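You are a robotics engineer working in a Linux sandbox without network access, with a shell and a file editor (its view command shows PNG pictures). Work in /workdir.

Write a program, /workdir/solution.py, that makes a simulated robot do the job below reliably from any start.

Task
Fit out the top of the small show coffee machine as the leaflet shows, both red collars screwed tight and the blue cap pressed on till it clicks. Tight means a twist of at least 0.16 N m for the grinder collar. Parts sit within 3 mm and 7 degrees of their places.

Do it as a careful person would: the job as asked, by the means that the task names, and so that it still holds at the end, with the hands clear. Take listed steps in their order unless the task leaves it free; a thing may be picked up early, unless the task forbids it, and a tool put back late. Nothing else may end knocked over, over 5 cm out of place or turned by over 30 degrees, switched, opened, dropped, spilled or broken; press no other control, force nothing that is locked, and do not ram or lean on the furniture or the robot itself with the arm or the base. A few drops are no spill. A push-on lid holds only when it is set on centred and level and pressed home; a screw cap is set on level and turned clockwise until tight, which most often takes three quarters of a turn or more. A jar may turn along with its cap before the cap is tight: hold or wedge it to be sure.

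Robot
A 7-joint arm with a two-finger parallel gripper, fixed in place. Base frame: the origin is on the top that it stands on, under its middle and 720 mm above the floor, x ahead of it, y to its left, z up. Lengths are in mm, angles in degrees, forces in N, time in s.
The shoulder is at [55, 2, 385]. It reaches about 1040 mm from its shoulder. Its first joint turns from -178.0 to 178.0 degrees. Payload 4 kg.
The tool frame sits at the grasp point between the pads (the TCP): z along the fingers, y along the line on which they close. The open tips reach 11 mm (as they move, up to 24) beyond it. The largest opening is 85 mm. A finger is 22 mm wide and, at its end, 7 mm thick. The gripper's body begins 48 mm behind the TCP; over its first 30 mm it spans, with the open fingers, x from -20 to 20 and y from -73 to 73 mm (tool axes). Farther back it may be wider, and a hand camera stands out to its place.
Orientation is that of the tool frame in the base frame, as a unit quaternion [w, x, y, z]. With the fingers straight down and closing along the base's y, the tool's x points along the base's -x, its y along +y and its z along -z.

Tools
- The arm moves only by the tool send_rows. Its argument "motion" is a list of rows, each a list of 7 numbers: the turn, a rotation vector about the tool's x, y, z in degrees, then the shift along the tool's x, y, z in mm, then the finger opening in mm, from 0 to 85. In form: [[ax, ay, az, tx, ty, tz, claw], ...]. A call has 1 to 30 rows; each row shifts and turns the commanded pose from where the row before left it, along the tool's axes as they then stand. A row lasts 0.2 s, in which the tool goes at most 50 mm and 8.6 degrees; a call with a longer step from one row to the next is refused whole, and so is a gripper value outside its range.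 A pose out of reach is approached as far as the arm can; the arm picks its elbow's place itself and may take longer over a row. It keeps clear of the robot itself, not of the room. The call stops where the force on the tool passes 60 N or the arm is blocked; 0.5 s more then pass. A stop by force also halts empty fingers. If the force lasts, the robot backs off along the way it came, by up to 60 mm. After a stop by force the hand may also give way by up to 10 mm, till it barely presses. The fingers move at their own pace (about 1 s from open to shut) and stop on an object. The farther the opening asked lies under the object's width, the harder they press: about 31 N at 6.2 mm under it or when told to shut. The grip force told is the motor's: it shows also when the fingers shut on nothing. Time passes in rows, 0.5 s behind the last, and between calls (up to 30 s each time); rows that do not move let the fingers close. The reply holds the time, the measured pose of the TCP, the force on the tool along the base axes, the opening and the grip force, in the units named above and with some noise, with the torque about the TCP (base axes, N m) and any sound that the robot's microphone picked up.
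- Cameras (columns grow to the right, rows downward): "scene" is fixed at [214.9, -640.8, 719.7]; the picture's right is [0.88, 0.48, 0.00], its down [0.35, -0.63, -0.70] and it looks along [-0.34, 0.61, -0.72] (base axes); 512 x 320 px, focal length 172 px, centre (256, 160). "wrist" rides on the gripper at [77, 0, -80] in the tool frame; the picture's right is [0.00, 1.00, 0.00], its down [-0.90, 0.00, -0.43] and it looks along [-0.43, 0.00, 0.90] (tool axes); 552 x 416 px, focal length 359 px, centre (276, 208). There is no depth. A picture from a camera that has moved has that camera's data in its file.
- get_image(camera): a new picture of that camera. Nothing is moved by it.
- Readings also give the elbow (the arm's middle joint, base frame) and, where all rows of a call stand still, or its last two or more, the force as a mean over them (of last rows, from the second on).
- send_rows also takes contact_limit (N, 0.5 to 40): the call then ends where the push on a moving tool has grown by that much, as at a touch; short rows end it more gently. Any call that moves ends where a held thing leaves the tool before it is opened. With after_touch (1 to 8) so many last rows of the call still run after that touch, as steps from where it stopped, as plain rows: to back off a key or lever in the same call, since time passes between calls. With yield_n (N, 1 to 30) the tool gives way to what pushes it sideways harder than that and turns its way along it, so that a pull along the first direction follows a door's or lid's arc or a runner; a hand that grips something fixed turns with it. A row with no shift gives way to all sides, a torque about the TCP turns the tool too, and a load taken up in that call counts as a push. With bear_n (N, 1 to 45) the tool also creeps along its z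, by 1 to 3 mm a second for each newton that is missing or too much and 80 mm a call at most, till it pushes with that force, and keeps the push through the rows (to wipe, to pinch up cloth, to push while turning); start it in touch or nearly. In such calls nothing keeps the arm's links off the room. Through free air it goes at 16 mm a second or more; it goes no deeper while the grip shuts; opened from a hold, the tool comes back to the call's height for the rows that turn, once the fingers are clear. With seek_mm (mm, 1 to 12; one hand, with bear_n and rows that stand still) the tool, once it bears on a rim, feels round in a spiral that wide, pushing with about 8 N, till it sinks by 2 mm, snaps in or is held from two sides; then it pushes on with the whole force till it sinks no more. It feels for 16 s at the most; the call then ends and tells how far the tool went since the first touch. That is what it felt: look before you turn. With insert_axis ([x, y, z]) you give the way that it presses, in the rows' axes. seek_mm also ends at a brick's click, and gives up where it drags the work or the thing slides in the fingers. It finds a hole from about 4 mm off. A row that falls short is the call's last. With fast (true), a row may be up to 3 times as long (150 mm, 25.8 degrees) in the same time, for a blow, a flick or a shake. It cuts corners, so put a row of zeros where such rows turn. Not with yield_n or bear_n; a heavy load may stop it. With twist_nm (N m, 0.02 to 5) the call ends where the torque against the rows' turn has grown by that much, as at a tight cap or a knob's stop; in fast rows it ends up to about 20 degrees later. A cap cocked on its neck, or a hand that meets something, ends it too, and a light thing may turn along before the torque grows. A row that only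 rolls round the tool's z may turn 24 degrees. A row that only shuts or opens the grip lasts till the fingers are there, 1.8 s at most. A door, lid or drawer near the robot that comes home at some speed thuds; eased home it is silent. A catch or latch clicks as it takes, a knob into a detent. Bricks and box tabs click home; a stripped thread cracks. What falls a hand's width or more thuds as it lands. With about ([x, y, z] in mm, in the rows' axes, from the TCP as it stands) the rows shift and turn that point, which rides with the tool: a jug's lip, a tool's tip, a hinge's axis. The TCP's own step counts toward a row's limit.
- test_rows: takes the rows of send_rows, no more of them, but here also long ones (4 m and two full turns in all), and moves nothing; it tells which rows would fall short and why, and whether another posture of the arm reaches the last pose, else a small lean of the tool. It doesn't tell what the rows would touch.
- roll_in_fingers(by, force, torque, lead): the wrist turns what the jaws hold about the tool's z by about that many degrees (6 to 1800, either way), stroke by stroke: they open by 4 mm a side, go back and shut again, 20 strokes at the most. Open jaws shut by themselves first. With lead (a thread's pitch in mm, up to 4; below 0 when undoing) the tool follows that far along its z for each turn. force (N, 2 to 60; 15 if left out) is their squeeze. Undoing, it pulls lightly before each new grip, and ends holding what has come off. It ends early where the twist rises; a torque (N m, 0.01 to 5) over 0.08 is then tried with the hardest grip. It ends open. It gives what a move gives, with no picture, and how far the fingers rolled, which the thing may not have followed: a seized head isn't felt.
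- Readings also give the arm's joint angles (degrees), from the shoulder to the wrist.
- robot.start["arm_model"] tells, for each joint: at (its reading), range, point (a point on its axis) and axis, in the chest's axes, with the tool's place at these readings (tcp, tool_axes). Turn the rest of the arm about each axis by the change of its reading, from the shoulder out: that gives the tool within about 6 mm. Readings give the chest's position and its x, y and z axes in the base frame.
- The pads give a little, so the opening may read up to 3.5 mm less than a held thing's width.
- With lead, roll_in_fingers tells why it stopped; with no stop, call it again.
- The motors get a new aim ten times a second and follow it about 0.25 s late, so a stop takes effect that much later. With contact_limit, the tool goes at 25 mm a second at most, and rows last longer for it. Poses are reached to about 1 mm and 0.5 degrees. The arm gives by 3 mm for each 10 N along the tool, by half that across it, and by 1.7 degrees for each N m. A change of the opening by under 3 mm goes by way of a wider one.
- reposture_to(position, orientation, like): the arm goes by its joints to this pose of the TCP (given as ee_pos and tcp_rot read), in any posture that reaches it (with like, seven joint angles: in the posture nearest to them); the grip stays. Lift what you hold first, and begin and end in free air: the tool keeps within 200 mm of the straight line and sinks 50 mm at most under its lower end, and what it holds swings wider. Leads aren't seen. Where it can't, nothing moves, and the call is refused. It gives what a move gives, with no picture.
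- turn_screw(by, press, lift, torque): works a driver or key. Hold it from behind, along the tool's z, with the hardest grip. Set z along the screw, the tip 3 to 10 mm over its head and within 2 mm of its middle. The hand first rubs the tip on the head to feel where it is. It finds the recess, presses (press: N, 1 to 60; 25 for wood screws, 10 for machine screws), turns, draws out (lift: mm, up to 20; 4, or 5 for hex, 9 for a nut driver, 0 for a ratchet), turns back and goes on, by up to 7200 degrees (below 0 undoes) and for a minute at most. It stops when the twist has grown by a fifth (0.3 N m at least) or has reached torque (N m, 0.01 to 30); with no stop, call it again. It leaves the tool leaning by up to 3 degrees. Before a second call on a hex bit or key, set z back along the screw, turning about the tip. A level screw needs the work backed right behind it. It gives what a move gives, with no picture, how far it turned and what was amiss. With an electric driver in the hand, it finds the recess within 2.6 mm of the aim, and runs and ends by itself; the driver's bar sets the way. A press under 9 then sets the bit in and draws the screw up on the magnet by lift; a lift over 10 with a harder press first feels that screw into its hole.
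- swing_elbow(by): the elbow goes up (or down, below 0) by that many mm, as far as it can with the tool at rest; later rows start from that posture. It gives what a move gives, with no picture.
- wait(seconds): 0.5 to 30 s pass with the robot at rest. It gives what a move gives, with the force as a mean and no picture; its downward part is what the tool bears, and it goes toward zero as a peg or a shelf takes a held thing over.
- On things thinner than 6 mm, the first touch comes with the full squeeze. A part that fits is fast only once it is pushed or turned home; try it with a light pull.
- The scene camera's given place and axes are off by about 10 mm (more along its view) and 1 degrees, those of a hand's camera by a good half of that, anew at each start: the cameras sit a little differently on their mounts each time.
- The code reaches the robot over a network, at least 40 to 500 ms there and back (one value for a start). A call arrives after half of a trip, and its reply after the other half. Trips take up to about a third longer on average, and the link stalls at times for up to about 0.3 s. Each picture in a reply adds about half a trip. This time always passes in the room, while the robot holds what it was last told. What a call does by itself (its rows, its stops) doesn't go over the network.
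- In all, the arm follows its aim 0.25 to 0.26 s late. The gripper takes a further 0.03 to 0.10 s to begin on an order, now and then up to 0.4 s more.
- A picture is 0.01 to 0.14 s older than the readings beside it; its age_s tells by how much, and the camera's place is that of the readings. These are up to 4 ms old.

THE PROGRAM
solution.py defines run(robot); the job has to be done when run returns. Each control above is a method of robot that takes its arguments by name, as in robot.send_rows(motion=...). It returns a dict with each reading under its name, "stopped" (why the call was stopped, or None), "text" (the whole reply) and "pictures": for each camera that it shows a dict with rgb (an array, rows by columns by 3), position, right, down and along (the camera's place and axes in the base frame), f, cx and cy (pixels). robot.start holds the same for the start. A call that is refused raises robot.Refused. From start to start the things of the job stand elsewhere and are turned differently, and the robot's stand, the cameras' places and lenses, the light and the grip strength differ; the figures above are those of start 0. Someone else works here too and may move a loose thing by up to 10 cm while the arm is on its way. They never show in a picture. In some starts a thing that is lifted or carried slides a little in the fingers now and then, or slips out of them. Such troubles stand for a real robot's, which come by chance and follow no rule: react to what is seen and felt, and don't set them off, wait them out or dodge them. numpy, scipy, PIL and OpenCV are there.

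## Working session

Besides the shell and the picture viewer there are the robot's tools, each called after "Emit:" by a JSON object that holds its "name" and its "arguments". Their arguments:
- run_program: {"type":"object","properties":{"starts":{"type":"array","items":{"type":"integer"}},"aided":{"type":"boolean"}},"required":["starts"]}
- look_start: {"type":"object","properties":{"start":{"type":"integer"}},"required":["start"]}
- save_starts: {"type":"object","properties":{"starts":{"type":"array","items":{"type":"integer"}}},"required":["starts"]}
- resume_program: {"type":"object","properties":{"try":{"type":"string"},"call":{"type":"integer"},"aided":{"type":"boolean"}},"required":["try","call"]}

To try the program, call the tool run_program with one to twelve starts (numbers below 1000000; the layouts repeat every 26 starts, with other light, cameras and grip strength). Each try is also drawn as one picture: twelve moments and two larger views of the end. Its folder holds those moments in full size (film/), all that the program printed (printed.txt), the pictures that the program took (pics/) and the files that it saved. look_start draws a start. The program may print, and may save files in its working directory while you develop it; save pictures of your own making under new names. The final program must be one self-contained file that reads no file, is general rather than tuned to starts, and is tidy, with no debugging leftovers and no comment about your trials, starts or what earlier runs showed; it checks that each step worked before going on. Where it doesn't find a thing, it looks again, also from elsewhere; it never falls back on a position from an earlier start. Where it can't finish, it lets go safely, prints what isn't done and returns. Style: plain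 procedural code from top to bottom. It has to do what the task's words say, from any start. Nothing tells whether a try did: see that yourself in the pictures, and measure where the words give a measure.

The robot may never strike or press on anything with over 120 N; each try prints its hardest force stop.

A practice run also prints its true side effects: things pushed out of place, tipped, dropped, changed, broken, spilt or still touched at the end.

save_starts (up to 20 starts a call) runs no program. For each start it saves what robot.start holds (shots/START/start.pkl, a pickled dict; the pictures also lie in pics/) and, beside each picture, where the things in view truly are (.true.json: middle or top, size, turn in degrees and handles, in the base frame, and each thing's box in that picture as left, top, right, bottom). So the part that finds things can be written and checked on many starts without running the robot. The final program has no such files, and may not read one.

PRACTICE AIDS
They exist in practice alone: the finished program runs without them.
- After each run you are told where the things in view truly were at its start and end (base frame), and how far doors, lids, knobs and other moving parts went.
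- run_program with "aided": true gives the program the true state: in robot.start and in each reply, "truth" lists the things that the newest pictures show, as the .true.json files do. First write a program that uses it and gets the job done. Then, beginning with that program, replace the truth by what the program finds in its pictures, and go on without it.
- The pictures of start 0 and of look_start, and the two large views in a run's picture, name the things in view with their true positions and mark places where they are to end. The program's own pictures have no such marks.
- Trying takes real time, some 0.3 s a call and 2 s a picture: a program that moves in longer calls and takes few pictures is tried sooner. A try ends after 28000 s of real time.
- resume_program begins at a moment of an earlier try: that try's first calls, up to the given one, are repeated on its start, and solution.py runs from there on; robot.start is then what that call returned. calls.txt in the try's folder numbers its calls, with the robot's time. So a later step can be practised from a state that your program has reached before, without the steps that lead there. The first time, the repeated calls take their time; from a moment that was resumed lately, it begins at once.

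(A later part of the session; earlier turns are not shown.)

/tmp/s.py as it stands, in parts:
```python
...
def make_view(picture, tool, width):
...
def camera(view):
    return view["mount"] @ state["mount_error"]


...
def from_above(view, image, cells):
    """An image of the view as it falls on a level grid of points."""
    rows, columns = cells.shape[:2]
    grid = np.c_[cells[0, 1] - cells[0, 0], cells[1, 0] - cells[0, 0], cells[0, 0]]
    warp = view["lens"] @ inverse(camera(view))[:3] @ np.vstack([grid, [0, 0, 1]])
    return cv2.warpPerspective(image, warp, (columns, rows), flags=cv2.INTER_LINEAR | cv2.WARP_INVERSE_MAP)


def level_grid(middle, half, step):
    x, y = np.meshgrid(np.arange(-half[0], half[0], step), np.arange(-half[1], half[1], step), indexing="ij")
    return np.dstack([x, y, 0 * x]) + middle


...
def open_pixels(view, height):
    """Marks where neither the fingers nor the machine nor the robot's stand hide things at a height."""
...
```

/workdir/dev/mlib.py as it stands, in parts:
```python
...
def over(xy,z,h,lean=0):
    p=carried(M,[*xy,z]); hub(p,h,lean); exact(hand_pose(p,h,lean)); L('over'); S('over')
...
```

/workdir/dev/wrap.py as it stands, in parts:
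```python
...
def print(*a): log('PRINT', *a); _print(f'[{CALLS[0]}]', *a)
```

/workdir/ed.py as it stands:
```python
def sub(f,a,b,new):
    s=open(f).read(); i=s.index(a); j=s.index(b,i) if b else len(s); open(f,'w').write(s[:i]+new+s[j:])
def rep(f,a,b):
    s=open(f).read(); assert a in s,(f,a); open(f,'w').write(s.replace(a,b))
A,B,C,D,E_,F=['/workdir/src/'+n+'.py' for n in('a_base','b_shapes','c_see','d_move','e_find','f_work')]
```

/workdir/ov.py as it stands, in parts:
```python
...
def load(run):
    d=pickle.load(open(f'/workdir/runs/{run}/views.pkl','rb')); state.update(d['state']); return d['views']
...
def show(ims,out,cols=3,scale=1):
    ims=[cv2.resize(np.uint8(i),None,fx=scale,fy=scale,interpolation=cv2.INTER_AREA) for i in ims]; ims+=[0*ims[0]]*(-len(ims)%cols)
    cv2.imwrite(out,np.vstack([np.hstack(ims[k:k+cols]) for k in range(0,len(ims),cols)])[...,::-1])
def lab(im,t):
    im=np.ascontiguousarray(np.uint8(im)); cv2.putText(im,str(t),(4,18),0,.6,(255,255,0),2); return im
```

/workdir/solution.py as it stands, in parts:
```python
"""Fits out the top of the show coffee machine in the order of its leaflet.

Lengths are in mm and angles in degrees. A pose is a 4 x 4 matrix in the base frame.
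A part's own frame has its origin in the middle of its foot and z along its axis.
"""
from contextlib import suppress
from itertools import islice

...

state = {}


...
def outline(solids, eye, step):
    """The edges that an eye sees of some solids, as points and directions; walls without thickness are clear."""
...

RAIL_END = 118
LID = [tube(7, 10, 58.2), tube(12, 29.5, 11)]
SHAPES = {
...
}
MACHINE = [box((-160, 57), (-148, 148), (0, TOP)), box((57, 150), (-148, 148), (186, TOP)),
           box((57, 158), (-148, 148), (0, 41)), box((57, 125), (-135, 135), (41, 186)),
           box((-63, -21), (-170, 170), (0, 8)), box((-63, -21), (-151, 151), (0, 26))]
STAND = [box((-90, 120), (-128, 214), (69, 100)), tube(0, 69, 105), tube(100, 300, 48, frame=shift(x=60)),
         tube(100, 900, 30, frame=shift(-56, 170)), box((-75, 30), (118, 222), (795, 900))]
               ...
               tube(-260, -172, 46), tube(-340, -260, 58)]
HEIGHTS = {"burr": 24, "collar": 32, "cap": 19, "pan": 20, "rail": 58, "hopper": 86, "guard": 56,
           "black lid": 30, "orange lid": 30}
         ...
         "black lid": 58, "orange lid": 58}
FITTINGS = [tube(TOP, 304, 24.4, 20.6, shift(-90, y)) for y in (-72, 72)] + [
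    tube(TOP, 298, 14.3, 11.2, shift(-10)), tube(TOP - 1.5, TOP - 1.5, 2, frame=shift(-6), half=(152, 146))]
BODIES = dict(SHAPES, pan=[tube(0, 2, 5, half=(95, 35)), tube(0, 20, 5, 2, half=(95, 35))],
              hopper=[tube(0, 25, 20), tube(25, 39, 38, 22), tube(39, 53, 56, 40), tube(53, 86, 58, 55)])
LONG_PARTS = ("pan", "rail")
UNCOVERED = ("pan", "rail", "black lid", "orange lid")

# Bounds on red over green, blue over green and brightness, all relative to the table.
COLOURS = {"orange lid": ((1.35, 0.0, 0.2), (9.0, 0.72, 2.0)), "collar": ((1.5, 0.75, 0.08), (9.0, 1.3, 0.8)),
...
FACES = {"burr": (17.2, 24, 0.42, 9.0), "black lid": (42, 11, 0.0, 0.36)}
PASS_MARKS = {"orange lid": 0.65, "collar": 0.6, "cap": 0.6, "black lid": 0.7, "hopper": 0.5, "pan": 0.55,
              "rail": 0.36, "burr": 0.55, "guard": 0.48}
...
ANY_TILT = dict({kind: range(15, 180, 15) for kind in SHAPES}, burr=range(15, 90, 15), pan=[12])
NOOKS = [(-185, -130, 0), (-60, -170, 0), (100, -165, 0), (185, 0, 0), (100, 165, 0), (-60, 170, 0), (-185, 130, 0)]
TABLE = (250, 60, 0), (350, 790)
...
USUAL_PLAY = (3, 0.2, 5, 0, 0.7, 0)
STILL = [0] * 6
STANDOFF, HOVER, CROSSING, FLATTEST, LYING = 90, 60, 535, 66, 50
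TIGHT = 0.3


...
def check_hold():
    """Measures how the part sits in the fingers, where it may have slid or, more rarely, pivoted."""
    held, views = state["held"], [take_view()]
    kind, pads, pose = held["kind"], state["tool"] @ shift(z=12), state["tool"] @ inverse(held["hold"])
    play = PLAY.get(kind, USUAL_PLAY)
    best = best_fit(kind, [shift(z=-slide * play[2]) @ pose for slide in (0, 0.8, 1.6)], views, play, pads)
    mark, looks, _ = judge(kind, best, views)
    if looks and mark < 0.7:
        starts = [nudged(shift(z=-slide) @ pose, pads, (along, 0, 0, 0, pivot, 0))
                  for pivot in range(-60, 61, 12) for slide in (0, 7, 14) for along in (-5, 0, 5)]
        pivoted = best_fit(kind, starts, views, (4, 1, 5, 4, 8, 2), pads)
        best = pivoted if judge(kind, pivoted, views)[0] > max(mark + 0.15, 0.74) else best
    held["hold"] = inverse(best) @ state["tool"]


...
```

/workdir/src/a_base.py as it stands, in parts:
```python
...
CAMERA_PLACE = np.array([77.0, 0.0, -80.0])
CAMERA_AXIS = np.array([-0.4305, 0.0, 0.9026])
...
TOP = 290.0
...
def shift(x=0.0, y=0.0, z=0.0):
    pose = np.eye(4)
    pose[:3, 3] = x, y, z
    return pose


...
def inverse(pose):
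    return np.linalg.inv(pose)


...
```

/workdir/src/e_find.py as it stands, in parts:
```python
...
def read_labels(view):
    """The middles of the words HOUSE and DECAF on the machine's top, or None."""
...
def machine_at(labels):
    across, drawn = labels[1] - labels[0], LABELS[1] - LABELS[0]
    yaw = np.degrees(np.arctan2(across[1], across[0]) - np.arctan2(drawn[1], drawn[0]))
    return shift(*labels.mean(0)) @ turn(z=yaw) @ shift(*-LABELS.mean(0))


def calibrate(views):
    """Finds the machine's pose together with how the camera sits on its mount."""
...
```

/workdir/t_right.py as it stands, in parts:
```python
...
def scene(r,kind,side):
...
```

```bash
cd /workdir && grep -l "collar did not go" runs/03[17]*/log.txt; f=$(grep -l "collar did not go" runs/03[17]*/log.txt | head -1); grep -E "hold collar|collar did not|plan collar" $f | cut -c1-170; grep -h "hold rail" runs/037*/log.txt | cut -c1-130 | head -24
```

```text
runs/031_start137/log.txt
[117 241s] plan collar ([-0.0, -0.0, -1.0], 'lean', 0, 77.7, array([40. , 29.1]))
[132 270s] hold collar w 56.9 change [-0.7 -0.1 -0.4] tilt [0.9] err [-0.4  0.4 -0.9] true tilt 0
[156 415s] plan collar ([0.0, -0.0, -1.0], 'lean', 0, 77.7, array([39.1, 35. ]))
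[235 612s] plan collar ([0.0, -0.0, -1.0], 'lean', 0, 77.7, array([40., 35.]))
[248 635s] hold collar w 57.7 change [-1.6 -1.2 -6. ] tilt [2.2] err [-2.4 -1.9 -6.3] true tilt 180
[253 646s] hold collar w 57.7 change [-0.9 -0.5 -2.6] tilt [0.7] err [-2.7 -2.2 -8.2] true tilt 178
[258 656s] hold collar w 57.7 change [0.5 0.5 1. ] tilt [0.4] err [-2.3 -1.7 -7.6] true tilt 177
[275 683s] hold collar w 57.7 change [-0.3 -0.2 -0.1] tilt [0.2] err [-3.  -2.1 -7.7] true tilt 177
[307 731s] hold collar w 57.7 change [-0.8 -0.1 -0.9] tilt [0.2] err [-3.2 -2.4 -8.7] true tilt 177
[307 731s] PRINT decaf collar: the collar did not go into its seat
[312 746s] hold collar w 57.7 change [-0.5 -1.4 -0.4] tilt [0.1] err [-2.9 -4.4 -9.1] true tilt 177
[326 775s] plan collar None
[337 794s] plan collar ([-0.17, -0.47, -0.87], 'lean', 150, 77.7, array([40. , 25.8]))
[353 825s] hold collar w 57.0 change [ 0.2 -0.2 -0.7] tilt [102.] err [ 0.5 -0.4 -1.3] true tilt 102
[372 867s] plan collar None
[374 869s] plan collar ([-0.41, 0.16, -0.9], 'lean', 74, 77.7, array([38.7, 19.1]))
[396 916s] hold collar w 56.6 change [-0.5 -0.5 -1.3] tilt [7.2] err [-0.4 -0.4 -1.4] true tilt 8
[418 965s] plan collar ([0.0, -0.0, -1.0], 'lean', 0, 77.7, array([40., 35.]))
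[434 998s] hold collar w 58.1 change [-0.   0.2 -0.4] tilt [1.2] err [-0.2 -0.2 -0.5] true tilt 0
[269 689s] hold rail w 11.5 change [ 0.2 -0.   0. ] tilt [0.] err [ 0.6 -0.1  0.2] true tilt 0
[293 814s] hold rail w 11.8 change [ 0.3 -0.  -0. ] tilt [0.4] err [-0.3  0.6 -0.2] true tilt 1
[321 838s] hold rail w 11.5 change [-0.2  0.  -0. ] tilt [0.4] err [-0.3 -0.8 -0.2] true tilt 0
[281 720s] hold rail w 11.7 change [ 0.1 -0.6 -5.3] tilt [11.8] err [ 0.2 -2.  -6.2] true tilt 1
[283 727s] hold rail w 11.7 change [-0.1  0.   0. ] tilt [0.2] err [-0.1 -1.  -5.6] true tilt 11
[254 732s] hold rail w 11.8 change [ 0.1  0.1 -0. ] tilt [0.2] err [ 1.   0.5 -0.7] true tilt 1
[300 736s] hold rail w 11.7 change [ 0.3 -0.   0. ] tilt [0.3] err [ 0.7  0.3 -0.7] true tilt 1
[268 709s] hold rail w 11.7 change [-0.2  0.  -0. ] tilt [0.1] err [ 0.1  0.  -0.5] true tilt 1
[290 727s] hold rail w 11.8 change [ 0.3  0.  -0. ] tilt [0.5] err [ 0.5 -0.2 -0.3] true tilt 1
[353 834s] hold rail w 11.5 change [-0. -0. -0.] tilt [0.1] err [0.6 0.5 0.5] true tilt 0
[299 716s] hold rail w 11.7 change [ 0.4 -0.  -0. ] tilt [0.5] err [-0.1 -0.6 -0. ] true tilt 1
[297 795s] hold rail w 11.4 change [-0.2  0.  -0. ] tilt [0.2] err [ 0.  -1.4  0.1] true tilt 0
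```

```bash
cd /workdir && cat > e1.py <<'E'
from ed import *
rep(F,'''    if looks and mark < 0.7:
''','''    # The camera looks along the rail and can't see it pivot.
    if looks and mark < 0.7 and kind != "rail":
''')
rep(A,'''"""Fits out the top of the show coffee machine in the order of its leaflet.

''','''"""Fits out the top of the show coffee machine in the order of its leaflet.

The hand camera finds the machine by the two words on its top, and the parts by their outlines.
Each part is picked up, measured in the fingers, felt into its seat and looked at there.
A part that has been moved or has slipped is looked for, and stood up again if it has fallen over.

''')
rep(A,'''state = {}
''','''# The robot, its latest readings and all that is known of the scene.
state = {}
''')
rep(B,'''RAIL_END = 118
LID =''','''# ---------------------------------------------------------------- the parts and their surroundings

# The edges that each part shows in a picture.
RAIL_END = 118
LID =''')
s=open(B).read()
i=s.index('MACHINE = ['); j=s.index('HEIGHTS = {'); k=s.index('FITTINGS = ['); l=s.index('BODIES = '); m=s.index('# Bounds on red')
s=s[:i]+'# The room that each part takes up.\n'+s[l:s.index('LONG_PARTS = ')]+s[j:k]+s[s.index('LONG_PARTS = '):m]+"# The machine's body, and on it the two necks, the chute and the edge of its top.\n"+s[i:s.index('STAND = [')]+s[k:l]+"# The robot's own stand, the room, and the hand behind its fingers (in the tool frame).\n"+s[s.index('STAND = ['):j]+'\n'+s[m:]
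open(B,'w').write(s)
rep(B,'PASS_MARKS = {','# How well the edges in a picture must agree with a part\'s outline.\nPASS_MARKS = {')
rep(B,'NOOKS = [','# Spots round the machine\'s foot, and the middle and half size of the area that is searched.\nNOOKS = [')
rep(B,'''STILL = [0] * 6
STANDOFF, HOVER, CROSSING, FLATTEST, LYING = 90, 60, 535, 66, 50
TIGHT = 0.3
''','''
STANDOFF = 90  # from where the fingers go straight in to grip
HOVER = 60  # from where a held part goes straight down
CROSSING = 535  # the height at which the tool clears the fitted machine
FLATTEST = 66  # how far the hand can lean close to the table
LYING = 50  # a part that is let go at a greater tilt ends on its side
TIGHT = 0.3  # N m
STILL = [0] * 6
''')
E
python3 e1.py && cat src/*.py > solution.py && python3 -m py_compile solution.py && awk 'length>120' solution.py; sed -n '/the parts and their surroundings/,/^# -* pictures/p' solution.py | head -52; grep -nE "open\(|pickle|truth|print\(" solution.py; wc -l solution.py; cp -r src bak/src_038
```

```text
# ---------------------------------------------------------------- the parts and their surroundings

# The edges that each part shows in a picture.
RAIL_END = 118
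LID = [tube(7, 10, 58.2), tube(12, 29.5, 11)]
SHAPES = {
    "burr": [tube(0, 24, 19.6, 14.8)],
    "collar": [tube(0, 31.7, 28.9, 25), tube(26, 32, 28.6, 17)],
    "cap": [tube(0, 17.5, 18.8, 15.5), tube(15, 17.8, 17, weight=0)],
    "pan": [tube(20, 20, 3, 1.6, half=(97, 37))]
    + [tube(3, 3, 1.5, frame=shift(y=rib), half=(88.5, 0)) for rib in range(-28, 29, 14)],
    "rail": [tube(-110, 110, 5.65, frame=shift(z=52) @ turn(y=90))]
    + [tube(0, 13, 13, frame=shift(x=end), weight=3) for end in (-RAIL_END, RAIL_END)]
    + [tube(18, 44, 6, frame=shift(x=end)) for end in (-RAIL_END, RAIL_END)],
    "hopper": [tube(0, 18, 16, 13.7), tube(18, 26, 20, 13.7), tube(26, 26, 24), tube(54, 85.5, 58, 58)],
    "guard": [tube(22, 24, 22.9), tube(27.5, 55.5, 7), tube(0, 28, 12.5, weight=0)],
    "black lid": LID,
    "orange lid": LID,
}
# The room that each part takes up.
BODIES = dict(SHAPES, pan=[tube(0, 2, 5, half=(95, 35)), tube(0, 20, 5, 2, half=(95, 35))],
              hopper=[tube(0, 25, 20), tube(25, 39, 38, 22), tube(39, 53, 56, 40), tube(53, 86, 58, 55)])
HEIGHTS = {"burr": 24, "collar": 32, "cap": 19, "pan": 20, "rail": 58, "hopper": 86, "guard": 56,
           "black lid": 30, "orange lid": 30}
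RADII = {"burr": 20, "collar": 29, "cap": 19, "pan": 105, "rail": 131, "hopper": 58, "guard": 23,
         "black lid": 58, "orange lid": 58}
LONG_PARTS = ("pan", "rail")
UNCOVERED = ("pan", "rail", "black lid", "orange lid")

# The machine's body, and on it the two necks, the chute and the edge of its top.
MACHINE = [box((-160, 57), (-148, 148), (0, TOP)), box((57, 150), (-148, 148), (186, TOP)),
           box((57, 158), (-148, 148), (0, 41)), box((57, 125), (-135, 135), (41, 186)),
           box((-63, -21), (-170, 170), (0, 8)), box((-63, -21), (-151, 151), (0, 26))]
FITTINGS = [tube(TOP, 304, 24.4, 20.6, shift(-90, y)) for y in (-72, 72)] + [
    tube(TOP, 298, 14.3, 11.2, shift(-10)), tube(TOP - 1.5, TOP - 1.5, 2, frame=shift(-6), half=(152, 146))]
# The robot's own stand, the room, and the hand behind its fingers (in the tool frame).
STAND = [box((-90, 120), (-128, 214), (69, 100)), tube(0, 69, 105), tube(100, 300, 48, frame=shift(x=60)),
         tube(100, 900, 30, frame=shift(-56, 170)), box((-75, 30), (118, 222), (795, 900))]
TABLE_TOP = [tube(-99, 0, 2000)]
WALL = [box((-900, -195), (-2000, 2000), (0, 2000))]
HAND_SOLIDS = [box((-38, 38), (-43, 43), (-142, -78)), box((38, 95), (-19, 19), (-116, -76)),
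               box((-54, -38), (-22, 22), (-124, -82)), box((-40, 77), (-47, 47), (-172, -138)),
               tube(-260, -172, 46), tube(-340, -260, 58)]

# Bounds on red over green, blue over green and brightness, all relative to the table.
COLOURS = {"orange lid": ((1.35, 0.0, 0.2), (9.0, 0.72, 2.0)), "collar": ((1.5, 0.75, 0.08), (9.0, 1.3, 0.8)),
           "cap": ((0.0, 1.3, 0.1), (0.8, 9.0, 1.2)), "black lid": ((0.8, 0.8, 0.0), (1.2, 1.25, 0.7))}
GREY = ((0.8, 0.8, 0.1), (1.25, 1.25, 2.0))
# For parts whose empty seats have like edges: radius and height of a circle on them, and bounds on its brightness.
FACES = {"burr": (17.2, 24, 0.42, 9.0), "black lid": (42, 11, 0.0, 0.36)}
# How well the edges in a picture must agree with a part's outline.
PASS_MARKS = {"orange lid": 0.65, "collar": 0.6, "cap": 0.6, "black lid": 0.7, "hopper": 0.5, "pan": 0.55,
1576:            print(f"{name}: {trouble}")
1601:        print("Nothing is done.")
1609:            print("Not done:", ", ".join(step[0] for step in steps[index:]))
1611:    print("All parts are fitted." if persist("last look", check_all, steps) else "Not done: a part has left its place.")
1611 solution.py
```

Emit:
{"name": "run_program", "arguments": {"starts": [1001,1002,1003,1004,1005,1006,1007,1008,1009,1010,1011,1012]}}

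```text
start 1001: the program ran to its end; ended at 1265 s after 493 calls; force stops 0; side effects: none; picture: runs/038_start1001/film.png
truly, at the start (base frame, mm): cup warming pan middle [490.0, -216.0, 10.0], turned 90.0 degrees; cup rail middle [476.0, 340.0, 29.0], turned 73.0 degrees; empty bean hopper middle [234.0, -240.0, 43.0], turned -94.0 degrees; finger guard middle [363.0, -305.0, 28.0], turned 29.0 degrees; house lid middle [252.0, -447.0, 15.0], turned 37.0 degrees; ring burr middle [413.0, 536.0, 12.0], turned -47.0 degrees; empty bean hopper middle [39.0, 295.0, 38.0], turned 18.0 degrees; finger guard middle [296.0, 241.0, 28.0], turned 17.0 degrees; decaf lid middle [218.0, 423.0, 15.0], turned 168.0 degrees; tablet chute cap middle [421.0, -400.0, 10.0], turned -30.0 degrees; grinder collar middle [485.0, -510.0, 16.0], turned -137.0 degrees; grinder collar middle [377.0, 354.0, 16.0], turned -7.0 degrees
truly, at the end (base frame, mm): cup warming pan middle [409.0, 51.0, 300.0], turned -90.0 degrees; cup rail middle [361.0, 50.0, 319.0], turned 90.0 degrees; empty bean hopper middle [238.0, -22.0, 357.0], turned -33.0 degrees; finger guard middle [237.0, -22.0, 360.0], turned 179.0 degrees; house lid middle [237.0, -21.0, 408.0], turned 97.0 degrees; empty bean hopper middle [236.0, 122.0, 357.0], turned 35.0 degrees; decaf lid middle [237.0, 123.0, 408.0], turned 138.0 degrees; tablet chute cap middle [317.0, 50.0, 300.0], turned 39.0 degrees; grinder collar middle [237.0, -22.0, 312.0], turned -84.0 degrees; grinder collar middle [237.0, 122.0, 312.0], turned -16.0 degrees
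All parts are fitted.

start 1002: the program ran to its end; ended at 1029 s after 443 calls; force stops 0; side effects: none; picture: runs/038_start1002/film.png
truly, at the start (base frame, mm): cup rail middle [436.0, 462.0, 29.0], turned -92.0 degrees; ring burr middle [308.0, 346.0, 12.0], turned -61.0 degrees; empty bean hopper middle [91.0, 293.0, 43.0], turned -157.0 degrees; finger guard middle [357.0, 512.0, 28.0], turned 145.0 degrees; decaf lid middle [223.0, 526.0, 15.0], turned -111.0 degrees; grinder collar middle [446.0, 260.0, 16.0], turned 156.0 degrees
truly, at the end (base frame, mm): cup warming pan middle [411.0, 49.0, 300.0], turned -90.0 degrees; cup rail middle [361.0, 50.0, 319.0], turned -90.0 degrees; empty bean hopper middle [237.0, -22.0, 357.0], turned 128.0 degrees; finger guard middle [237.0, -23.0, 360.0], turned 62.0 degrees; house lid middle [237.0, -23.0, 408.0], turned 133.0 degrees; empty bean hopper middle [237.0, 122.0, 357.0], turned 155.0 degrees; finger guard middle [238.0, 122.0, 360.0], turned 135.0 degrees; decaf lid middle [237.0, 122.0, 408.0], turned -151.0 degrees; tablet chute cap middle [317.0, 50.0, 300.0], turned -30.0 degrees; grinder collar middle [237.0, -22.0, 312.0], turned 149.0 degrees; grinder collar middle [237.0, 122.0, 312.0], turned 137.0 degrees
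All parts are fitted.

start 1003: the program ran to its end; ended at 1307 s after 496 calls; force stops 0; side effects: none; picture: runs/038_start1003/film.png
truly, at the start (base frame, mm): cup warming pan middle [487.0, -243.0, 10.0], turned 97.0 degrees; cup rail middle [475.0, 430.0, 29.0], turned -107.0 degrees; ring burr middle [360.0, -200.0, 12.0], turned -72.0 degrees; empty bean hopper middle [246.0, -220.0, 43.0], turned -172.0 degrees; finger guard middle [391.0, -340.0, 28.0], turned 6.0 degrees; house lid middle [248.0, -492.0, 15.0], turned -83.0 degrees; ring burr middle [309.0, 296.0, 12.0], turned 117.0 degrees; empty bean hopper middle [163.0, 288.0, 43.0], turned -32.0 degrees; finger guard middle [315.0, 597.0, 28.0], turned -79.0 degrees; decaf lid middle [168.0, 515.0, 15.0], turned 178.0 degrees; tablet chute cap middle [425.0, -511.0, 10.0], turned 46.0 degrees; grinder collar middle [303.0, -363.0, 16.0], turned -99.0 degrees; grinder collar middle [288.0, 448.0, 16.0], turned 73.0 degrees
truly, at the end (base frame, mm): cup warming pan middle [410.0, 51.0, 300.0], turned -90.0 degrees; cup rail middle [361.0, 51.0, 319.0], turned -90.0 degrees; empty bean hopper middle [236.0, -22.0, 357.0], turned -113.0 degrees; finger guard middle [236.0, -22.0, 360.0], turned 166.0 degrees; house lid middle [237.0, -22.0, 408.0], turned -13.0 degrees; empty bean hopper middle [236.0, 123.0, 357.0], turned -95.0 degrees; finger guard middle [236.0, 123.0, 360.0], turned -70.0 degrees; decaf lid middle [236.0, 121.0, 408.0], turned 137.0 degrees; tablet chute cap middle [317.0, 50.0, 300.0], turned 116.0 degrees; grinder collar middle [237.0, -22.0, 312.0], turned -38.0 degrees; grinder collar middle [237.0, 122.0, 312.0], turned 43.0 degrees
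house collar: the collar is no longer where it was
All parts are fitted.

start 1004: the program ran to its end; ended at 1385 s after 548 calls; force stops 0; side effects: none; picture: runs/038_start1004/film.png
truly, at the start (base frame, mm): cup warming pan middle [490.0, -296.0, 10.0], turned 87.0 degrees; cup rail middle [473.0, 432.0, 29.0], turned 104.0 degrees; ring burr middle [469.0, -118.0, 12.0], turned 146.0 degrees; empty bean hopper middle [275.0, -254.0, 43.0], turned -6.0 degrees; finger guard middle [390.0, -237.0, 28.0], turned 173.0 degrees; house lid middle [272.0, -428.0, 15.0], turned 93.0 degrees; empty bean hopper middle [160.0, 281.0, 43.0], turned 112.0 degrees; finger guard middle [276.0, 367.0, 28.0], turned 78.0 degrees; tablet chute cap middle [209.0, -120.0, 10.0], turned 37.0 degrees; grinder collar middle [422.0, -470.0, 16.0], turned 30.0 degrees; grinder collar middle [351.0, 448.0, 16.0], turned 106.0 degrees
truly, at the end (base frame, mm): cup warming pan middle [410.0, 50.0, 300.0], turned -90.0 degrees; cup rail middle [360.0, 50.0, 319.0], turned 90.0 degrees; empty bean hopper middle [237.0, -22.0, 357.0], turned 172.0 degrees; finger guard middle [238.0, -21.0, 360.0], turned -36.0 degrees; house lid middle [236.0, -22.0, 408.0], turned 153.0 degrees; empty bean hopper middle [237.0, 123.0, 357.0], turned 55.0 degrees; finger guard middle [237.0, 123.0, 360.0], turned 51.0 degrees; decaf lid middle [237.0, 123.0, 408.0], turned -11.0 degrees; tablet chute cap middle [317.0, 50.0, 300.0], turned 154.0 degrees; grinder collar middle [237.0, -22.0, 312.0], turned 79.0 degrees; grinder collar middle [237.0, 122.0, 312.0], turned 86.0 degrees
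house hopper: the hopper slipped out of the fingers
decaf guard: the guard slipped out of the fingers
decaf lid: the orange lid slipped out of the fingers
All parts are fitted.

start 1005: the program ran to its end; ended at 1751 s after 601 calls; force stops 0; side effects: none; picture: runs/038_start1005/film.png
truly, at the start (base frame, mm): cup warming pan middle [484.0, -280.0, 10.0], turned 86.0 degrees; cup rail middle [469.0, 543.0, 29.0], turned 97.0 degrees; ring burr middle [372.0, -139.0, 12.0], turned 80.0 degrees; empty bean hopper middle [266.0, -249.0, 43.0], turned -4.0 degrees; finger guard middle [358.0, -513.0, 28.0], turned -160.0 degrees; house lid middle [299.0, -398.0, 15.0], turned 0.0 degrees; tablet chute cap middle [516.0, -437.0, 10.0], turned 165.0 degrees; grinder collar middle [384.0, -239.0, 16.0], turned 163.0 degrees
truly, at the end (base frame, mm): cup warming pan middle [483.0, -281.0, 10.0], turned 85.0 degrees; empty bean hopper middle [266.0, -249.0, 43.0], turned -4.0 degrees; finger guard middle [358.0, -513.0, 28.0], turned -160.0 degrees; house lid middle [299.0, -398.0, 15.0], turned 0.0 degrees; tablet chute cap middle [471.0, -284.0, 14.0], turned 177.0 degrees; grinder collar middle [237.0, -22.0, 312.0], turned 163.0 degrees; grinder collar middle [237.0, 122.0, 312.0], turned 47.0 degrees
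blue cap: the cap slipped out of the fingers
blue cap: no loose cap was found
blue cap: the fingers met something beside the cap
blue cap: the fingers met something beside the cap
blue cap: the fingers met something beside the cap
blue cap: the fingers met something beside the cap
Not done: blue cap, warming pan, cup rail, house hopper, decaf hopper, house guard, decaf guard, house lid, decaf lid

start 1006: the program ran to its end; ended at 1391 s after 645 calls; force stops 0; side effects: none; picture: runs/038_start1006/film.png
truly, at the start (base frame, mm): cup warming pan middle [429.0, -365.0, 10.0], turned 65.0 degrees; cup rail middle [495.0, 256.0, 29.0], turned 85.0 degrees; ring burr middle [221.0, -449.0, 12.0], turned 166.0 degrees; empty bean hopper middle [251.0, -288.0, 43.0], turned -125.0 degrees; finger guard middle [218.0, -577.0, 28.0], turned -140.0 degrees; house lid middle [332.0, -579.0, 15.0], turned -174.0 degrees; ring burr middle [385.0, 294.0, 12.0], turned 116.0 degrees; decaf lid middle [125.0, 383.0, 15.0], turned 93.0 degrees; tablet chute cap middle [481.0, -623.0, 10.0], turned 175.0 degrees; grinder collar middle [297.0, -430.0, 16.0], turned 99.0 degrees
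truly, at the end (base frame, mm): cup warming pan middle [410.0, -51.0, 300.0], turned 90.0 degrees; cup rail middle [361.0, -49.0, 319.0], turned -90.0 degrees; empty bean hopper middle [237.0, -122.0, 357.0], turned -58.0 degrees; finger guard middle [237.0, -122.0, 360.0], turned -100.0 degrees; house lid middle [238.0, -122.0, 408.0], turned -14.0 degrees; empty bean hopper middle [238.0, 22.0, 357.0], turned 124.0 degrees; finger guard middle [238.0, 22.0, 360.0], turned 165.0 degrees; decaf lid middle [238.0, 21.0, 408.0], turned 33.0 degrees; tablet chute cap middle [317.0, -50.0, 300.0], turned -134.0 degrees; grinder collar middle [237.0, -122.0, 312.0], turned 129.0 degrees; grinder collar middle [237.0, 22.0, 312.0], turned 30.0 degrees
cup rail: the rail does not sit in its place
cup rail: the rail does not sit in its place
All parts are fitted.

start 1007: the program ran to its end; ended at 903 s after 340 calls; force stops 0; side effects: none; picture: runs/038_start1007/film.png
truly, at the start (base frame, mm): cup warming pan middle [489.0, -216.0, 10.0], turned 89.0 degrees; cup rail middle [495.0, 410.0, 29.0], turned -90.0 degrees; ring burr middle [523.0, -427.0, 12.0], turned 119.0 degrees; empty bean hopper middle [338.0, -221.0, 43.0], turned -14.0 degrees; finger guard middle [339.0, -518.0, 28.0], turned -114.0 degrees; ring burr middle [418.0, 311.0, 12.0], turned 146.0 degrees; empty bean hopper middle [234.0, 333.0, 43.0], turned 176.0 degrees; finger guard middle [436.0, 585.0, 28.0], turned -22.0 degrees; decaf lid middle [147.0, 530.0, 15.0], turned -134.0 degrees; tablet chute cap middle [492.0, -507.0, 10.0], turned -173.0 degrees; grinder collar middle [431.0, -407.0, 16.0], turned 163.0 degrees; grinder collar middle [367.0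, 395.0, 16.0], turned 152.0 degrees
truly, at the end (base frame, mm): cup warming pan middle [363.0, 2.0, 307.0], turned 153.0 degrees; cup rail middle [495.0, 410.0, 29.0], turned -90.0 degrees; empty bean hopper middle [338.0, -221.0, 43.0], turned -14.0 degrees; finger guard middle [339.0, -518.0, 28.0], turned -114.0 degrees; house lid middle [255.0, -400.0, 15.0], turned 90.0 degrees; ring burr middle [237.0, 122.0, 302.0], turned 143.0 degrees; empty bean hopper middle [234.0, 333.0, 43.0], turned 176.0 degrees; finger guard middle [436.0, 585.0, 28.0], turned -22.0 degrees; decaf lid middle [147.0, 530.0, 15.0], turned -134.0 degrees; tablet chute cap middle [419.0, -25.0, 310.0], turned -76.0 degrees; grinder collar middle [237.0, -22.0, 312.0], turned -140.0 degrees; grinder collar middle [237.0, 122.0, 312.0], turned 133.0 degrees
house collar: the collar is no longer where it was
blue cap: the cap slipped out of the fingers
blue cap: the cap slipped out of the fingers
blue cap: the fingers met something beside the cap
blue cap: the cap is no longer where it was
blue cap: the fingers met something beside the cap
blue cap: the fingers met something beside the cap
blue cap: the fingers met something beside the cap
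Not done: blue cap, warming pan, cup rail, house hopper, decaf hopper, house guard, decaf guard, house lid, decaf lid

start 1008: the program ran to its end; ended at 1188 s after 502 calls; force stops 0; side effects: none; picture: runs/038_start1008/film.png
truly, at the start (base frame, mm): cup warming pan middle [499.0, -296.0, 10.0], turned 91.0 degrees; cup rail middle [212.0, 232.0, 29.0], turned -1.0 degrees; ring burr middle [262.0, -181.0, 12.0], turned 125.0 degrees; empty bean hopper middle [251.0, -308.0, 43.0], turned -89.0 degrees; finger guard middle [353.0, -187.0, 28.0], turned 160.0 degrees; house lid middle [291.0, -509.0, 15.0], turned 146.0 degrees; ring burr middle [491.0, 276.0, 12.0], turned 2.0 degrees; empty bean hopper middle [213.0, 359.0, 43.0], turned -68.0 degrees; finger guard middle [351.0, 413.0, 28.0], turned -112.0 degrees; decaf lid middle [140.0, 556.0, 15.0], turned 39.0 degrees; tablet chute cap middle [432.0, -492.0, 10.0], turned 51.0 degrees; grinder collar middle [458.0, -132.0, 16.0], turned 80.0 degrees; grinder collar middle [453.0, 372.0, 16.0], turned 92.0 degrees
truly, at the end (base frame, mm): cup warming pan middle [410.0, 51.0, 300.0], turned -90.0 degrees; cup rail middle [361.0, 50.0, 319.0], turned -90.0 degrees; empty bean hopper middle [237.0, -22.0, 357.0], turned -28.0 degrees; finger guard middle [237.0, -22.0, 360.0], turned -61.0 degrees; house lid middle [237.0, -22.0, 408.0], turned -154.0 degrees; empty bean hopper middle [238.0, 122.0, 357.0], turned -90.0 degrees; finger guard middle [239.0, 122.0, 360.0], turned -112.0 degrees; decaf lid middle [237.0, 122.0, 408.0], turned -5.0 degrees; tablet chute cap middle [317.0, 50.0, 300.0], turned 123.0 degrees; grinder collar middle [237.0, -22.0,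 312.0], turned 162.0 degrees; grinder collar middle [237.0, 122.0, 312.0], turned 79.0 degrees
decaf burr: the burr slipped out of the fingers
All parts are fitted.

start 1009: the program ran to its end; ended at 1245 s after 459 calls; force stops 0; side effects: none; picture: runs/038_start1009/film.png
truly, at the start (base frame, mm): cup warming pan middle [496.0, -271.0, 10.0], turned 93.0 degrees; cup rail middle [485.0, 410.0, 29.0], turned -100.0 degrees; ring burr middle [66.0, 308.0, 12.0], turned 83.0 degrees; empty bean hopper middle [355.0, 288.0, 43.0], turned 67.0 degrees; finger guard middle [279.0, 469.0, 28.0], turned -171.0 degrees; decaf lid middle [104.0, 469.0, 15.0], turned 160.0 degrees; grinder collar middle [479.0, -468.0, 16.0], turned 98.0 degrees; grinder collar middle [399.0, 424.0, 16.0], turned -167.0 degrees
truly, at the end (base frame, mm): cup warming pan middle [410.0, 50.0, 300.0], turned -90.0 degrees; cup rail middle [361.0, 49.0, 319.0], turned -90.0 degrees; empty bean hopper middle [238.0, -22.0, 357.0], turned 33.0 degrees; finger guard middle [237.0, -21.0, 360.0], turned -40.0 degrees; house lid middle [237.0, -22.0, 408.0], turned 15.0 degrees; empty bean hopper middle [237.0, 123.0, 357.0], turned 64.0 degrees; decaf lid middle [236.0, 122.0, 408.0], turned 110.0 degrees; tablet chute cap middle [317.0, 50.0, 300.0], turned 140.0 degrees; grinder collar middle [237.0, -22.0, 312.0], turned 149.0 degrees; grinder collar middle [237.0, 122.0, 312.0], turned -154.0 degrees
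All parts are fitted.

start 1010: the program ran to its end; ended at 3706 s after 1508 calls; force stops 0; side effects: none; picture: runs/038_start1010/film.png
truly, at the start (base frame, mm): cup warming pan middle [485.0, -203.0, 10.0], turned 89.0 degrees; cup rail middle [524.0, 432.0, 29.0], turned 89.0 degrees; empty bean hopper middle [247.0, -273.0, 43.0], turned 68.0 degrees; finger guard middle [478.0, -361.0, 28.0], turned -137.0 degrees; house lid middle [247.0, -459.0, 15.0], turned 71.0 degrees; ring burr middle [425.0, 475.0, 12.0], turned -70.0 degrees; empty bean hopper middle [172.0, 279.0, 43.0], turned 2.0 degrees; finger guard middle [300.0, 242.0, 28.0], turned 39.0 degrees; decaf lid middle [204.0, 427.0, 15.0], turned 93.0 degrees; grinder collar middle [398.0, 288.0, 16.0], turned -71.0 degrees
truly, at the end (base frame, mm): cup warming pan middle [485.0, -203.0, 10.0], turned 89.0 degrees; cup rail middle [524.0, 432.0, 29.0], turned 89.0 degrees; ring burr middle [237.0, -22.0, 302.0], turned 32.0 degrees; empty bean hopper middle [247.0, -273.0, 43.0], turned 68.0 degrees; finger guard middle [392.0, -360.0, 28.0], turned -138.0 degrees; house lid middle [247.0, -459.0, 15.0], turned 71.0 degrees; ring burr middle [237.0, 121.0, 309.0], turned 179.0 degrees; empty bean hopper middle [172.0, 279.0, 43.0], turned 2.0 degrees; finger guard middle [300.0, 242.0, 28.0], turned 39.0 degrees; decaf lid middle [204.0, 427.0, 15.0], turned 93.0 degrees; tablet chute cap middle [369.0, -447.0, 10.0], turned -120.0 degrees; grinder collar middle [392.0, -241.0, 16.0], turned 89.0 degrees; grinder collar middle [398.0, 288.0, 16.0], turned -71.0 degrees
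decaf burr: the burr slipped out of the fingers
decaf burr: the burr is no longer where it was
decaf burr: the burr is no longer where it was
decaf burr: the burr is no longer where it was
decaf burr: no loose burr was found
decaf burr: no loose burr was found
decaf burr: no loose burr was found
decaf burr: no loose burr was found
Not done: decaf burr, house collar, decaf collar, blue cap, warming pan, cup rail, house hopper, decaf hopper, house guard, decaf guard, house lid, decaf lid

start 1011: the program ran to its end; ended at 1010 s after 466 calls; force stops 0; side effects: none; picture: runs/038_start1011/film.png
truly, at the start (base frame, mm): cup rail middle [350.0, 230.0, 29.0], turned 6.0 degrees; ring burr middle [487.0, -489.0, 12.0], turned -58.0 degrees; house lid middle [249.0, -419.0, 15.0], turned 93.0 degrees; ring burr middle [337.0, 585.0, 12.0], turned 139.0 degrees; empty bean hopper middle [144.0, 362.0, 43.0], turned -82.0 degrees; finger guard middle [388.0, 408.0, 28.0], turned 98.0 degrees; decaf lid middle [116.0, 536.0, 15.0], turned -153.0 degrees; tablet chute cap middle [280.0, -535.0, 10.0], turned -108.0 degrees; grinder collar middle [458.0, 502.0, 16.0], turned 174.0 degrees
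truly, at the end (base frame, mm): cup warming pan middle [409.0, 49.0, 300.0], turned 90.0 degrees; cup rail middle [361.0, 50.0, 319.0], turned -90.0 degrees; empty bean hopper middle [237.0, -22.0, 357.0], turned 148.0 degrees; finger guard middle [238.0, -22.0, 360.0], turned -165.0 degrees; house lid middle [237.0, -22.0, 408.0], turned 154.0 degrees; empty bean hopper middle [237.0, 122.0, 357.0], turned -123.0 degrees; finger guard middle [237.0, 123.0, 360.0], turned 88.0 degrees; decaf lid middle [237.0, 122.0, 408.0], turned 157.0 degrees; tablet chute cap middle [317.0, 50.0, 300.0], turned -18.0 degrees; grinder collar middle [237.0, -22.0, 312.0], turned 77.0 degrees; grinder collar middle [237.0, 122.0, 312.0], turned 165.0 degrees
warming pan: the pan does not sit in its place
All parts are fitted.

start 1012: the program ran to its end; ended at 2566 s after 1216 calls; force stops 0; side effects: top burr house on the floor; picture: runs/038_start1012/film.png
truly, at the start (base frame, mm): cup warming pan middle [472.0, -109.0, 10.0], turned 84.0 degrees; cup rail middle [461.0, 407.0, 29.0], turned -127.0 degrees; ring burr middle [450.0, -285.0, 12.0], turned 14.0 degrees; empty bean hopper middle [296.0, -136.0, 43.0], turned 88.0 degrees; house lid middle [252.0, -437.0, 15.0], turned 65.0 degrees; ring burr middle [333.0, 465.0, 12.0], turned 178.0 degrees; empty bean hopper middle [86.0, 290.0, 43.0], turned -46.0 degrees; finger guard middle [208.0, 390.0, 28.0], turned -94.0 degrees; decaf lid middle [178.0, 525.0, 15.0], turned -160.0 degrees; tablet chute cap middle [373.0, -278.0, 10.0], turned -91.0 degrees; grinder collar middle [250.0, -305.0, 16.0], turned 59.0 degrees; grinder collar middle [370.0, 592.0, 16.0], turned -175.0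 degrees
truly, at the end (base frame, mm): cup warming pan middle [472.0, -109.0, 10.0], turned 84.0 degrees; cup rail middle [461.0, 407.0, 29.0], turned -127.0 degrees; empty bean hopper middle [296.0, -136.0, 43.0], turned 88.0 degrees; house lid middle [250.0, -438.0, 15.0], turned 64.0 degrees; ring burr middle [237.0, 78.0, 302.0], turned 149.0 degrees; empty bean hopper middle [86.0, 290.0, 43.0], turned -46.0 degrees; finger guard middle [208.0, 390.0, 28.0], turned -94.0 degrees; decaf lid middle [178.0, 525.0, 15.0], turned -160.0 degrees; tablet chute cap middle [373.0, -278.0, 10.0], turned -91.0 degrees; grinder collar middle [250.0, -305.0, 16.0], turned 59.0 degrees; grinder collar middle [370.0, 592.0, 16.0], turned -175.0 degrees
house burr: the burr slipped out of the fingers
decaf burr: no loose burr was found
decaf burr: no loose burr was found
decaf burr: no loose burr was found
decaf burr: no loose burr was found
Not done: decaf burr, house collar, decaf collar, blue cap, warming pan, cup rail, house hopper, decaf hopper, house guard, decaf guard, house lid, decaf lid
```

```bash
cd /workdir; ls runs/038_start1005; ls runs/038_start1005/pics | head -8; ls runs/038_start1005/pics | wc -l;  cat runs/038_start1005/pics/$(ls runs/038_start1005/pics | grep json | tail -1); echo; head -5 runs/038_start1005/calls.txt; grep -c get_image runs/038_start10{05,07,10,12,06,11}/calls.txt; cat runs/038_start1005/printed.txt | head -3
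```

```text
calls.txt
film
film.png
pics
printed.txt
solution.py
000_scene.json
000_scene.png
000_wrist.json
000_wrist.png
003_wrist.json
003_wrist.png
004_wrist.json
004_wrist.png
280
{"position": [537.3, -321.7, 141.5], "right": [-0.5027, -0.8644, 0.0019], "down": [-0.7793, 0.4542, 0.4316], "along": [-0.374, 0.2156, -0.9021], "f": 358.7, "cx": 276.0, "cy": 208.0, "age_s": 0.05}
1 8.5 s reposture_to
2 8.9 s get_image
3 9.7 s get_image
4 12.6 s send_rows
5 15.3 s send_rows
runs/038_start1005/calls.txt:138
runs/038_start1007/calls.txt:82
runs/038_start1010/calls.txt:324
runs/038_start1012/calls.txt:255
runs/038_start1006/calls.txt:114
runs/038_start1011/calls.txt:101
blue cap: the cap slipped out of the fingers
blue cap: no loose cap was found
blue cap: the fingers met something beside the cap
```

View /workdir/runs/038_start1010/film.png

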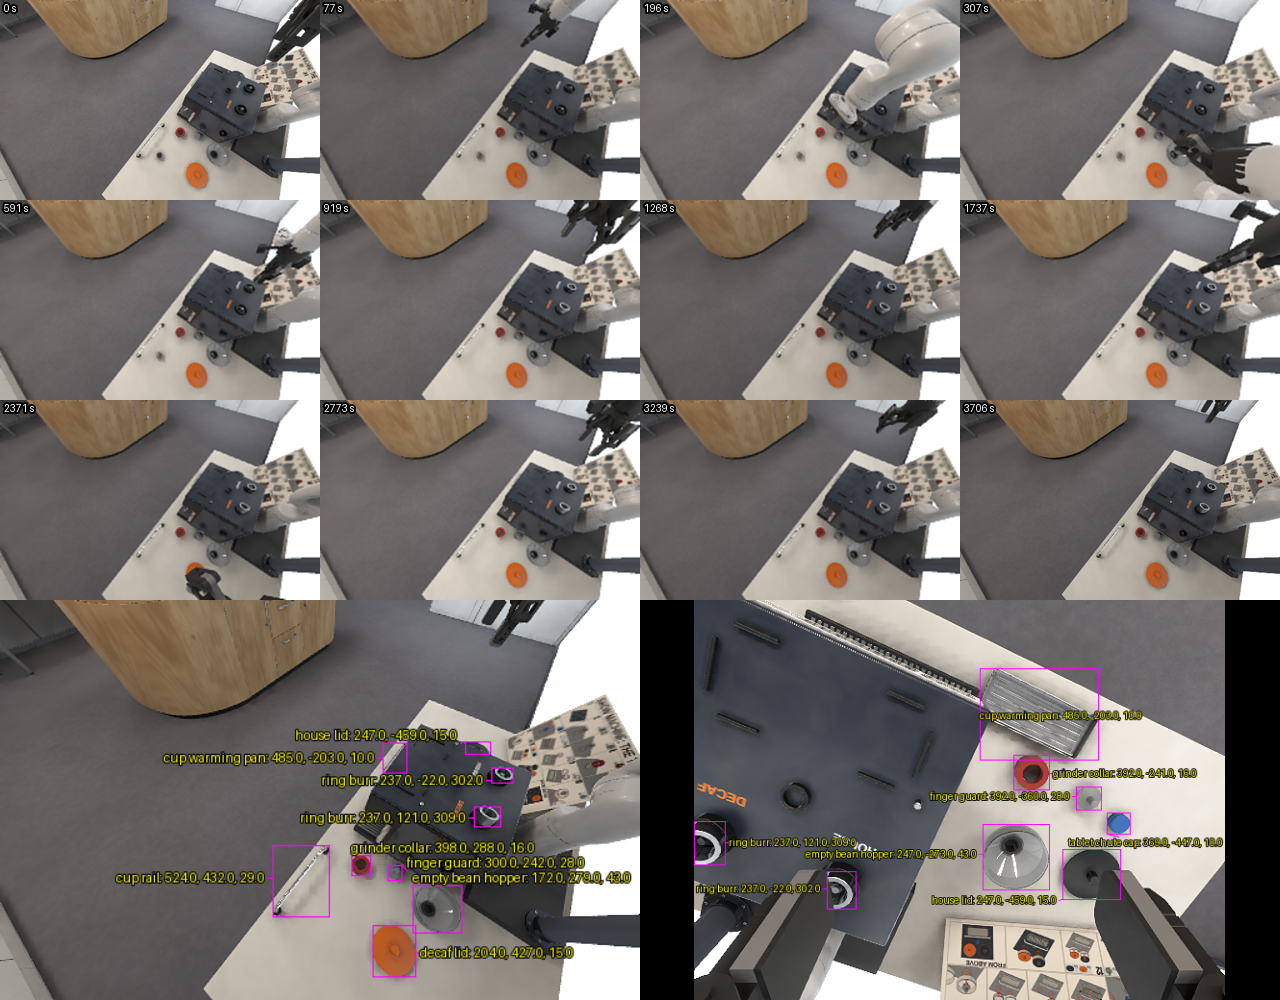

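```bash
cd /workdir && export OMP_NUM_THREADS=1 OPENBLAS_NUM_THREADS=1 && cat > up.py <<'E'
from ov import *
import json,os
CAM=shift(*CAMERA_PLACE); CAM[:3,:3]=np.c_[[0,1,0],np.cross(CAMERA_AXIS,[0,1,0]),CAMERA_AXIS]
def calls(run): return sorted(int(os.path.basename(f).split('_')[0]) for f in glob.glob(f'runs/{run}/pics/*wrist.json'))
def uj(run,c): return json.load(open(f'runs/{run}/pics/{c:03d}_wrist.json'))
def uview(run,c,width=85):
    j=uj(run,c); j['rgb']=cv2.imread(f'runs/{run}/pics/{c:03d}_wrist.png')[...,::-1]; v=make_view(j,None,width); v['tool']=v['mount']@inverse(CAM); v['call']=c; return v
def uload(run):
    state.update(mount_error=np.eye(4),held=None,loose=[],fitted=[],clutter=[]); C=calls(run)
    V=[uview(run,c) for c in C[2:19]]; state['machine']=machine_at(read_labels(V[0])); n=sum(camera(v)[2,3]-TOP<420 and read_labels(v) is not None for v in V[:7])
    calibrate(V[:n]); calibrate(V[:n]); views=V[n:n+10]; coarse=level_grid((330,50,0),(170,600),8.)
    state["white"]=np.median(np.vstack([from_above(v,v["rgb"],coarse)[from_above(v,open_pixels(v,0),coarse)>0] for v in views]),0); return views
if __name__=='__main__':
    ims=[]
    for a in sys.argv[4:]:
        r,c=a.split(':'); cs=[k for k in calls(r) if int(c.split('..')[0])<=k<=int(c.split('..')[1])] if '..' in c else map(int,c.split(','))
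        ims+=[lab(cv2.resize(cv2.imread(f'runs/{r}/pics/{k:03d}_wrist.png')[...,::-1],None,fx=float(sys.argv[3]),fy=float(sys.argv[3]),interpolation=cv2.INTER_AREA),f'{r[-4:]} {k}') for k in cs]
    show(ims,sys.argv[1],int(sys.argv[2]))
E
python3 - <<'E'
from up import *
for r,a,b in(('038_start1010',60,420),('038_start1007',170,340),('038_start1012',50,110),('038_start1005',170,240)):
    print(r,' '.join(f"{c}:{np.int32(uj(r,c)['position']).tolist()}".replace(' ','') for c in calls(r) if a<=c<=b))
E
```

```text
038_start1010 60:[444,-501,519] 63:[220,-504,519] 72:[188,-234,519] 80:[638,225,300] 89:[530,329,314] 101:[235,275,315] 108:[268,388,278] 118:[579,-679,319] 124:[480,-656,302] 133:[535,748,316] 138:[589,655,370] 148:[172,-384,357] 152:[409,-204,440] 156:[653,-187,406] 160:[598,58,461] 162:[476,278,461] 165:[325,282,461] 170:[171,530,412] 178:[237,274,315] 186:[271,389,278] 191:[638,222,299] 198:[526,329,316] 205:[205,377,248] 210:[184,318,366] 217:[512,-241,279] 225:[356,-182,302] 237:[329,48,660] 242:[409,149,636] 249:[289,111,610] 254:[328,206,592] 260:[288,-30,610] 265:[376,26,589] 271:[370,116,610] 275:[418,207,590] 278:[409,-102,608] 282:[501,-58,590] 287:[461,-440,415] 290:[508,-496,202] 292:[507,-497,144] 302:[315,-22,461] 308:[316,-21,480] 312:[430,478,414] 318:[303,498,175] 320:[314,493,123] 329:[312,186,442] 335:[288,117,575] 339:[262,215,564] 345:[330,47,659] 350:[409,149,636] 357:[289,110,610] 362:[329,208,590] 368:[289,-30,609] 374:[375,29,591] 381:[369,115,609] 385:[419,208,590] 388:[404,-102,607] 393:[501,-56,589] 399:[309,381,311] 401:[216,389,310] 408:[234,275,315] 414:[268,388,278]
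038_start1007 170:[385,-325,416] 173:[421,-389,198] 175:[421,-389,142] 184:[313,-23,463] 191:[312,-21,487] 205:[278,42,482] 209:[369,397,418] 212:[403,461,198] 215:[402,462,143] 222:[295,171,463] 229:[293,170,485] 243:[301,161,484] 248:[493,-508,409] 252:[540,-566,195] 255:[539,-566,140] 265:[467,-204,479] 269:[628,-160,450] 274:[470,-275,320] 279:[572,-261,301] 281:[472,-273,409] 285:[469,-397,170] 288:[468,-379,116] 302:[329,48,660] 308:[409,150,636] 311:[416,-25,609] 315:[499,38,590] 317:[414,-17,709] 320:[502,-17,487] 322:[490,-18,440] 329:[415,-18,708] 332:[456,-106,571] 335:[489,40,572]
038_start1012 54:[383,-120,519] 59:[442,-503,519] 62:[222,-504,519] 68:[188,-235,522] 78:[165,467,247] 85:[47,346,381] 93:[393,-152,278] 102:[303,-113,303] 108:[450,-286,412]
038_start1005 171:[545,292,408] 175:[560,321,189] 177:[558,314,132] 184:[303,178,455] 190:[306,178,431] 196:[304,179,477] 210:[303,162,486] 214:[306,51,574] 220:[515,-441,410] 224:[575,-484,195] 226:[573,-486,138] 236:[475,-230,480] 240:[636,-196,449]
```

```bash
cd /workdir && python3 up.py pics/a.png 4 0.6 038_start1010:329,335,339,362 038_start1007:274,281,288,315 038_start1005:236,240 038_start1010:205,217
```

```text
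(no output)
```

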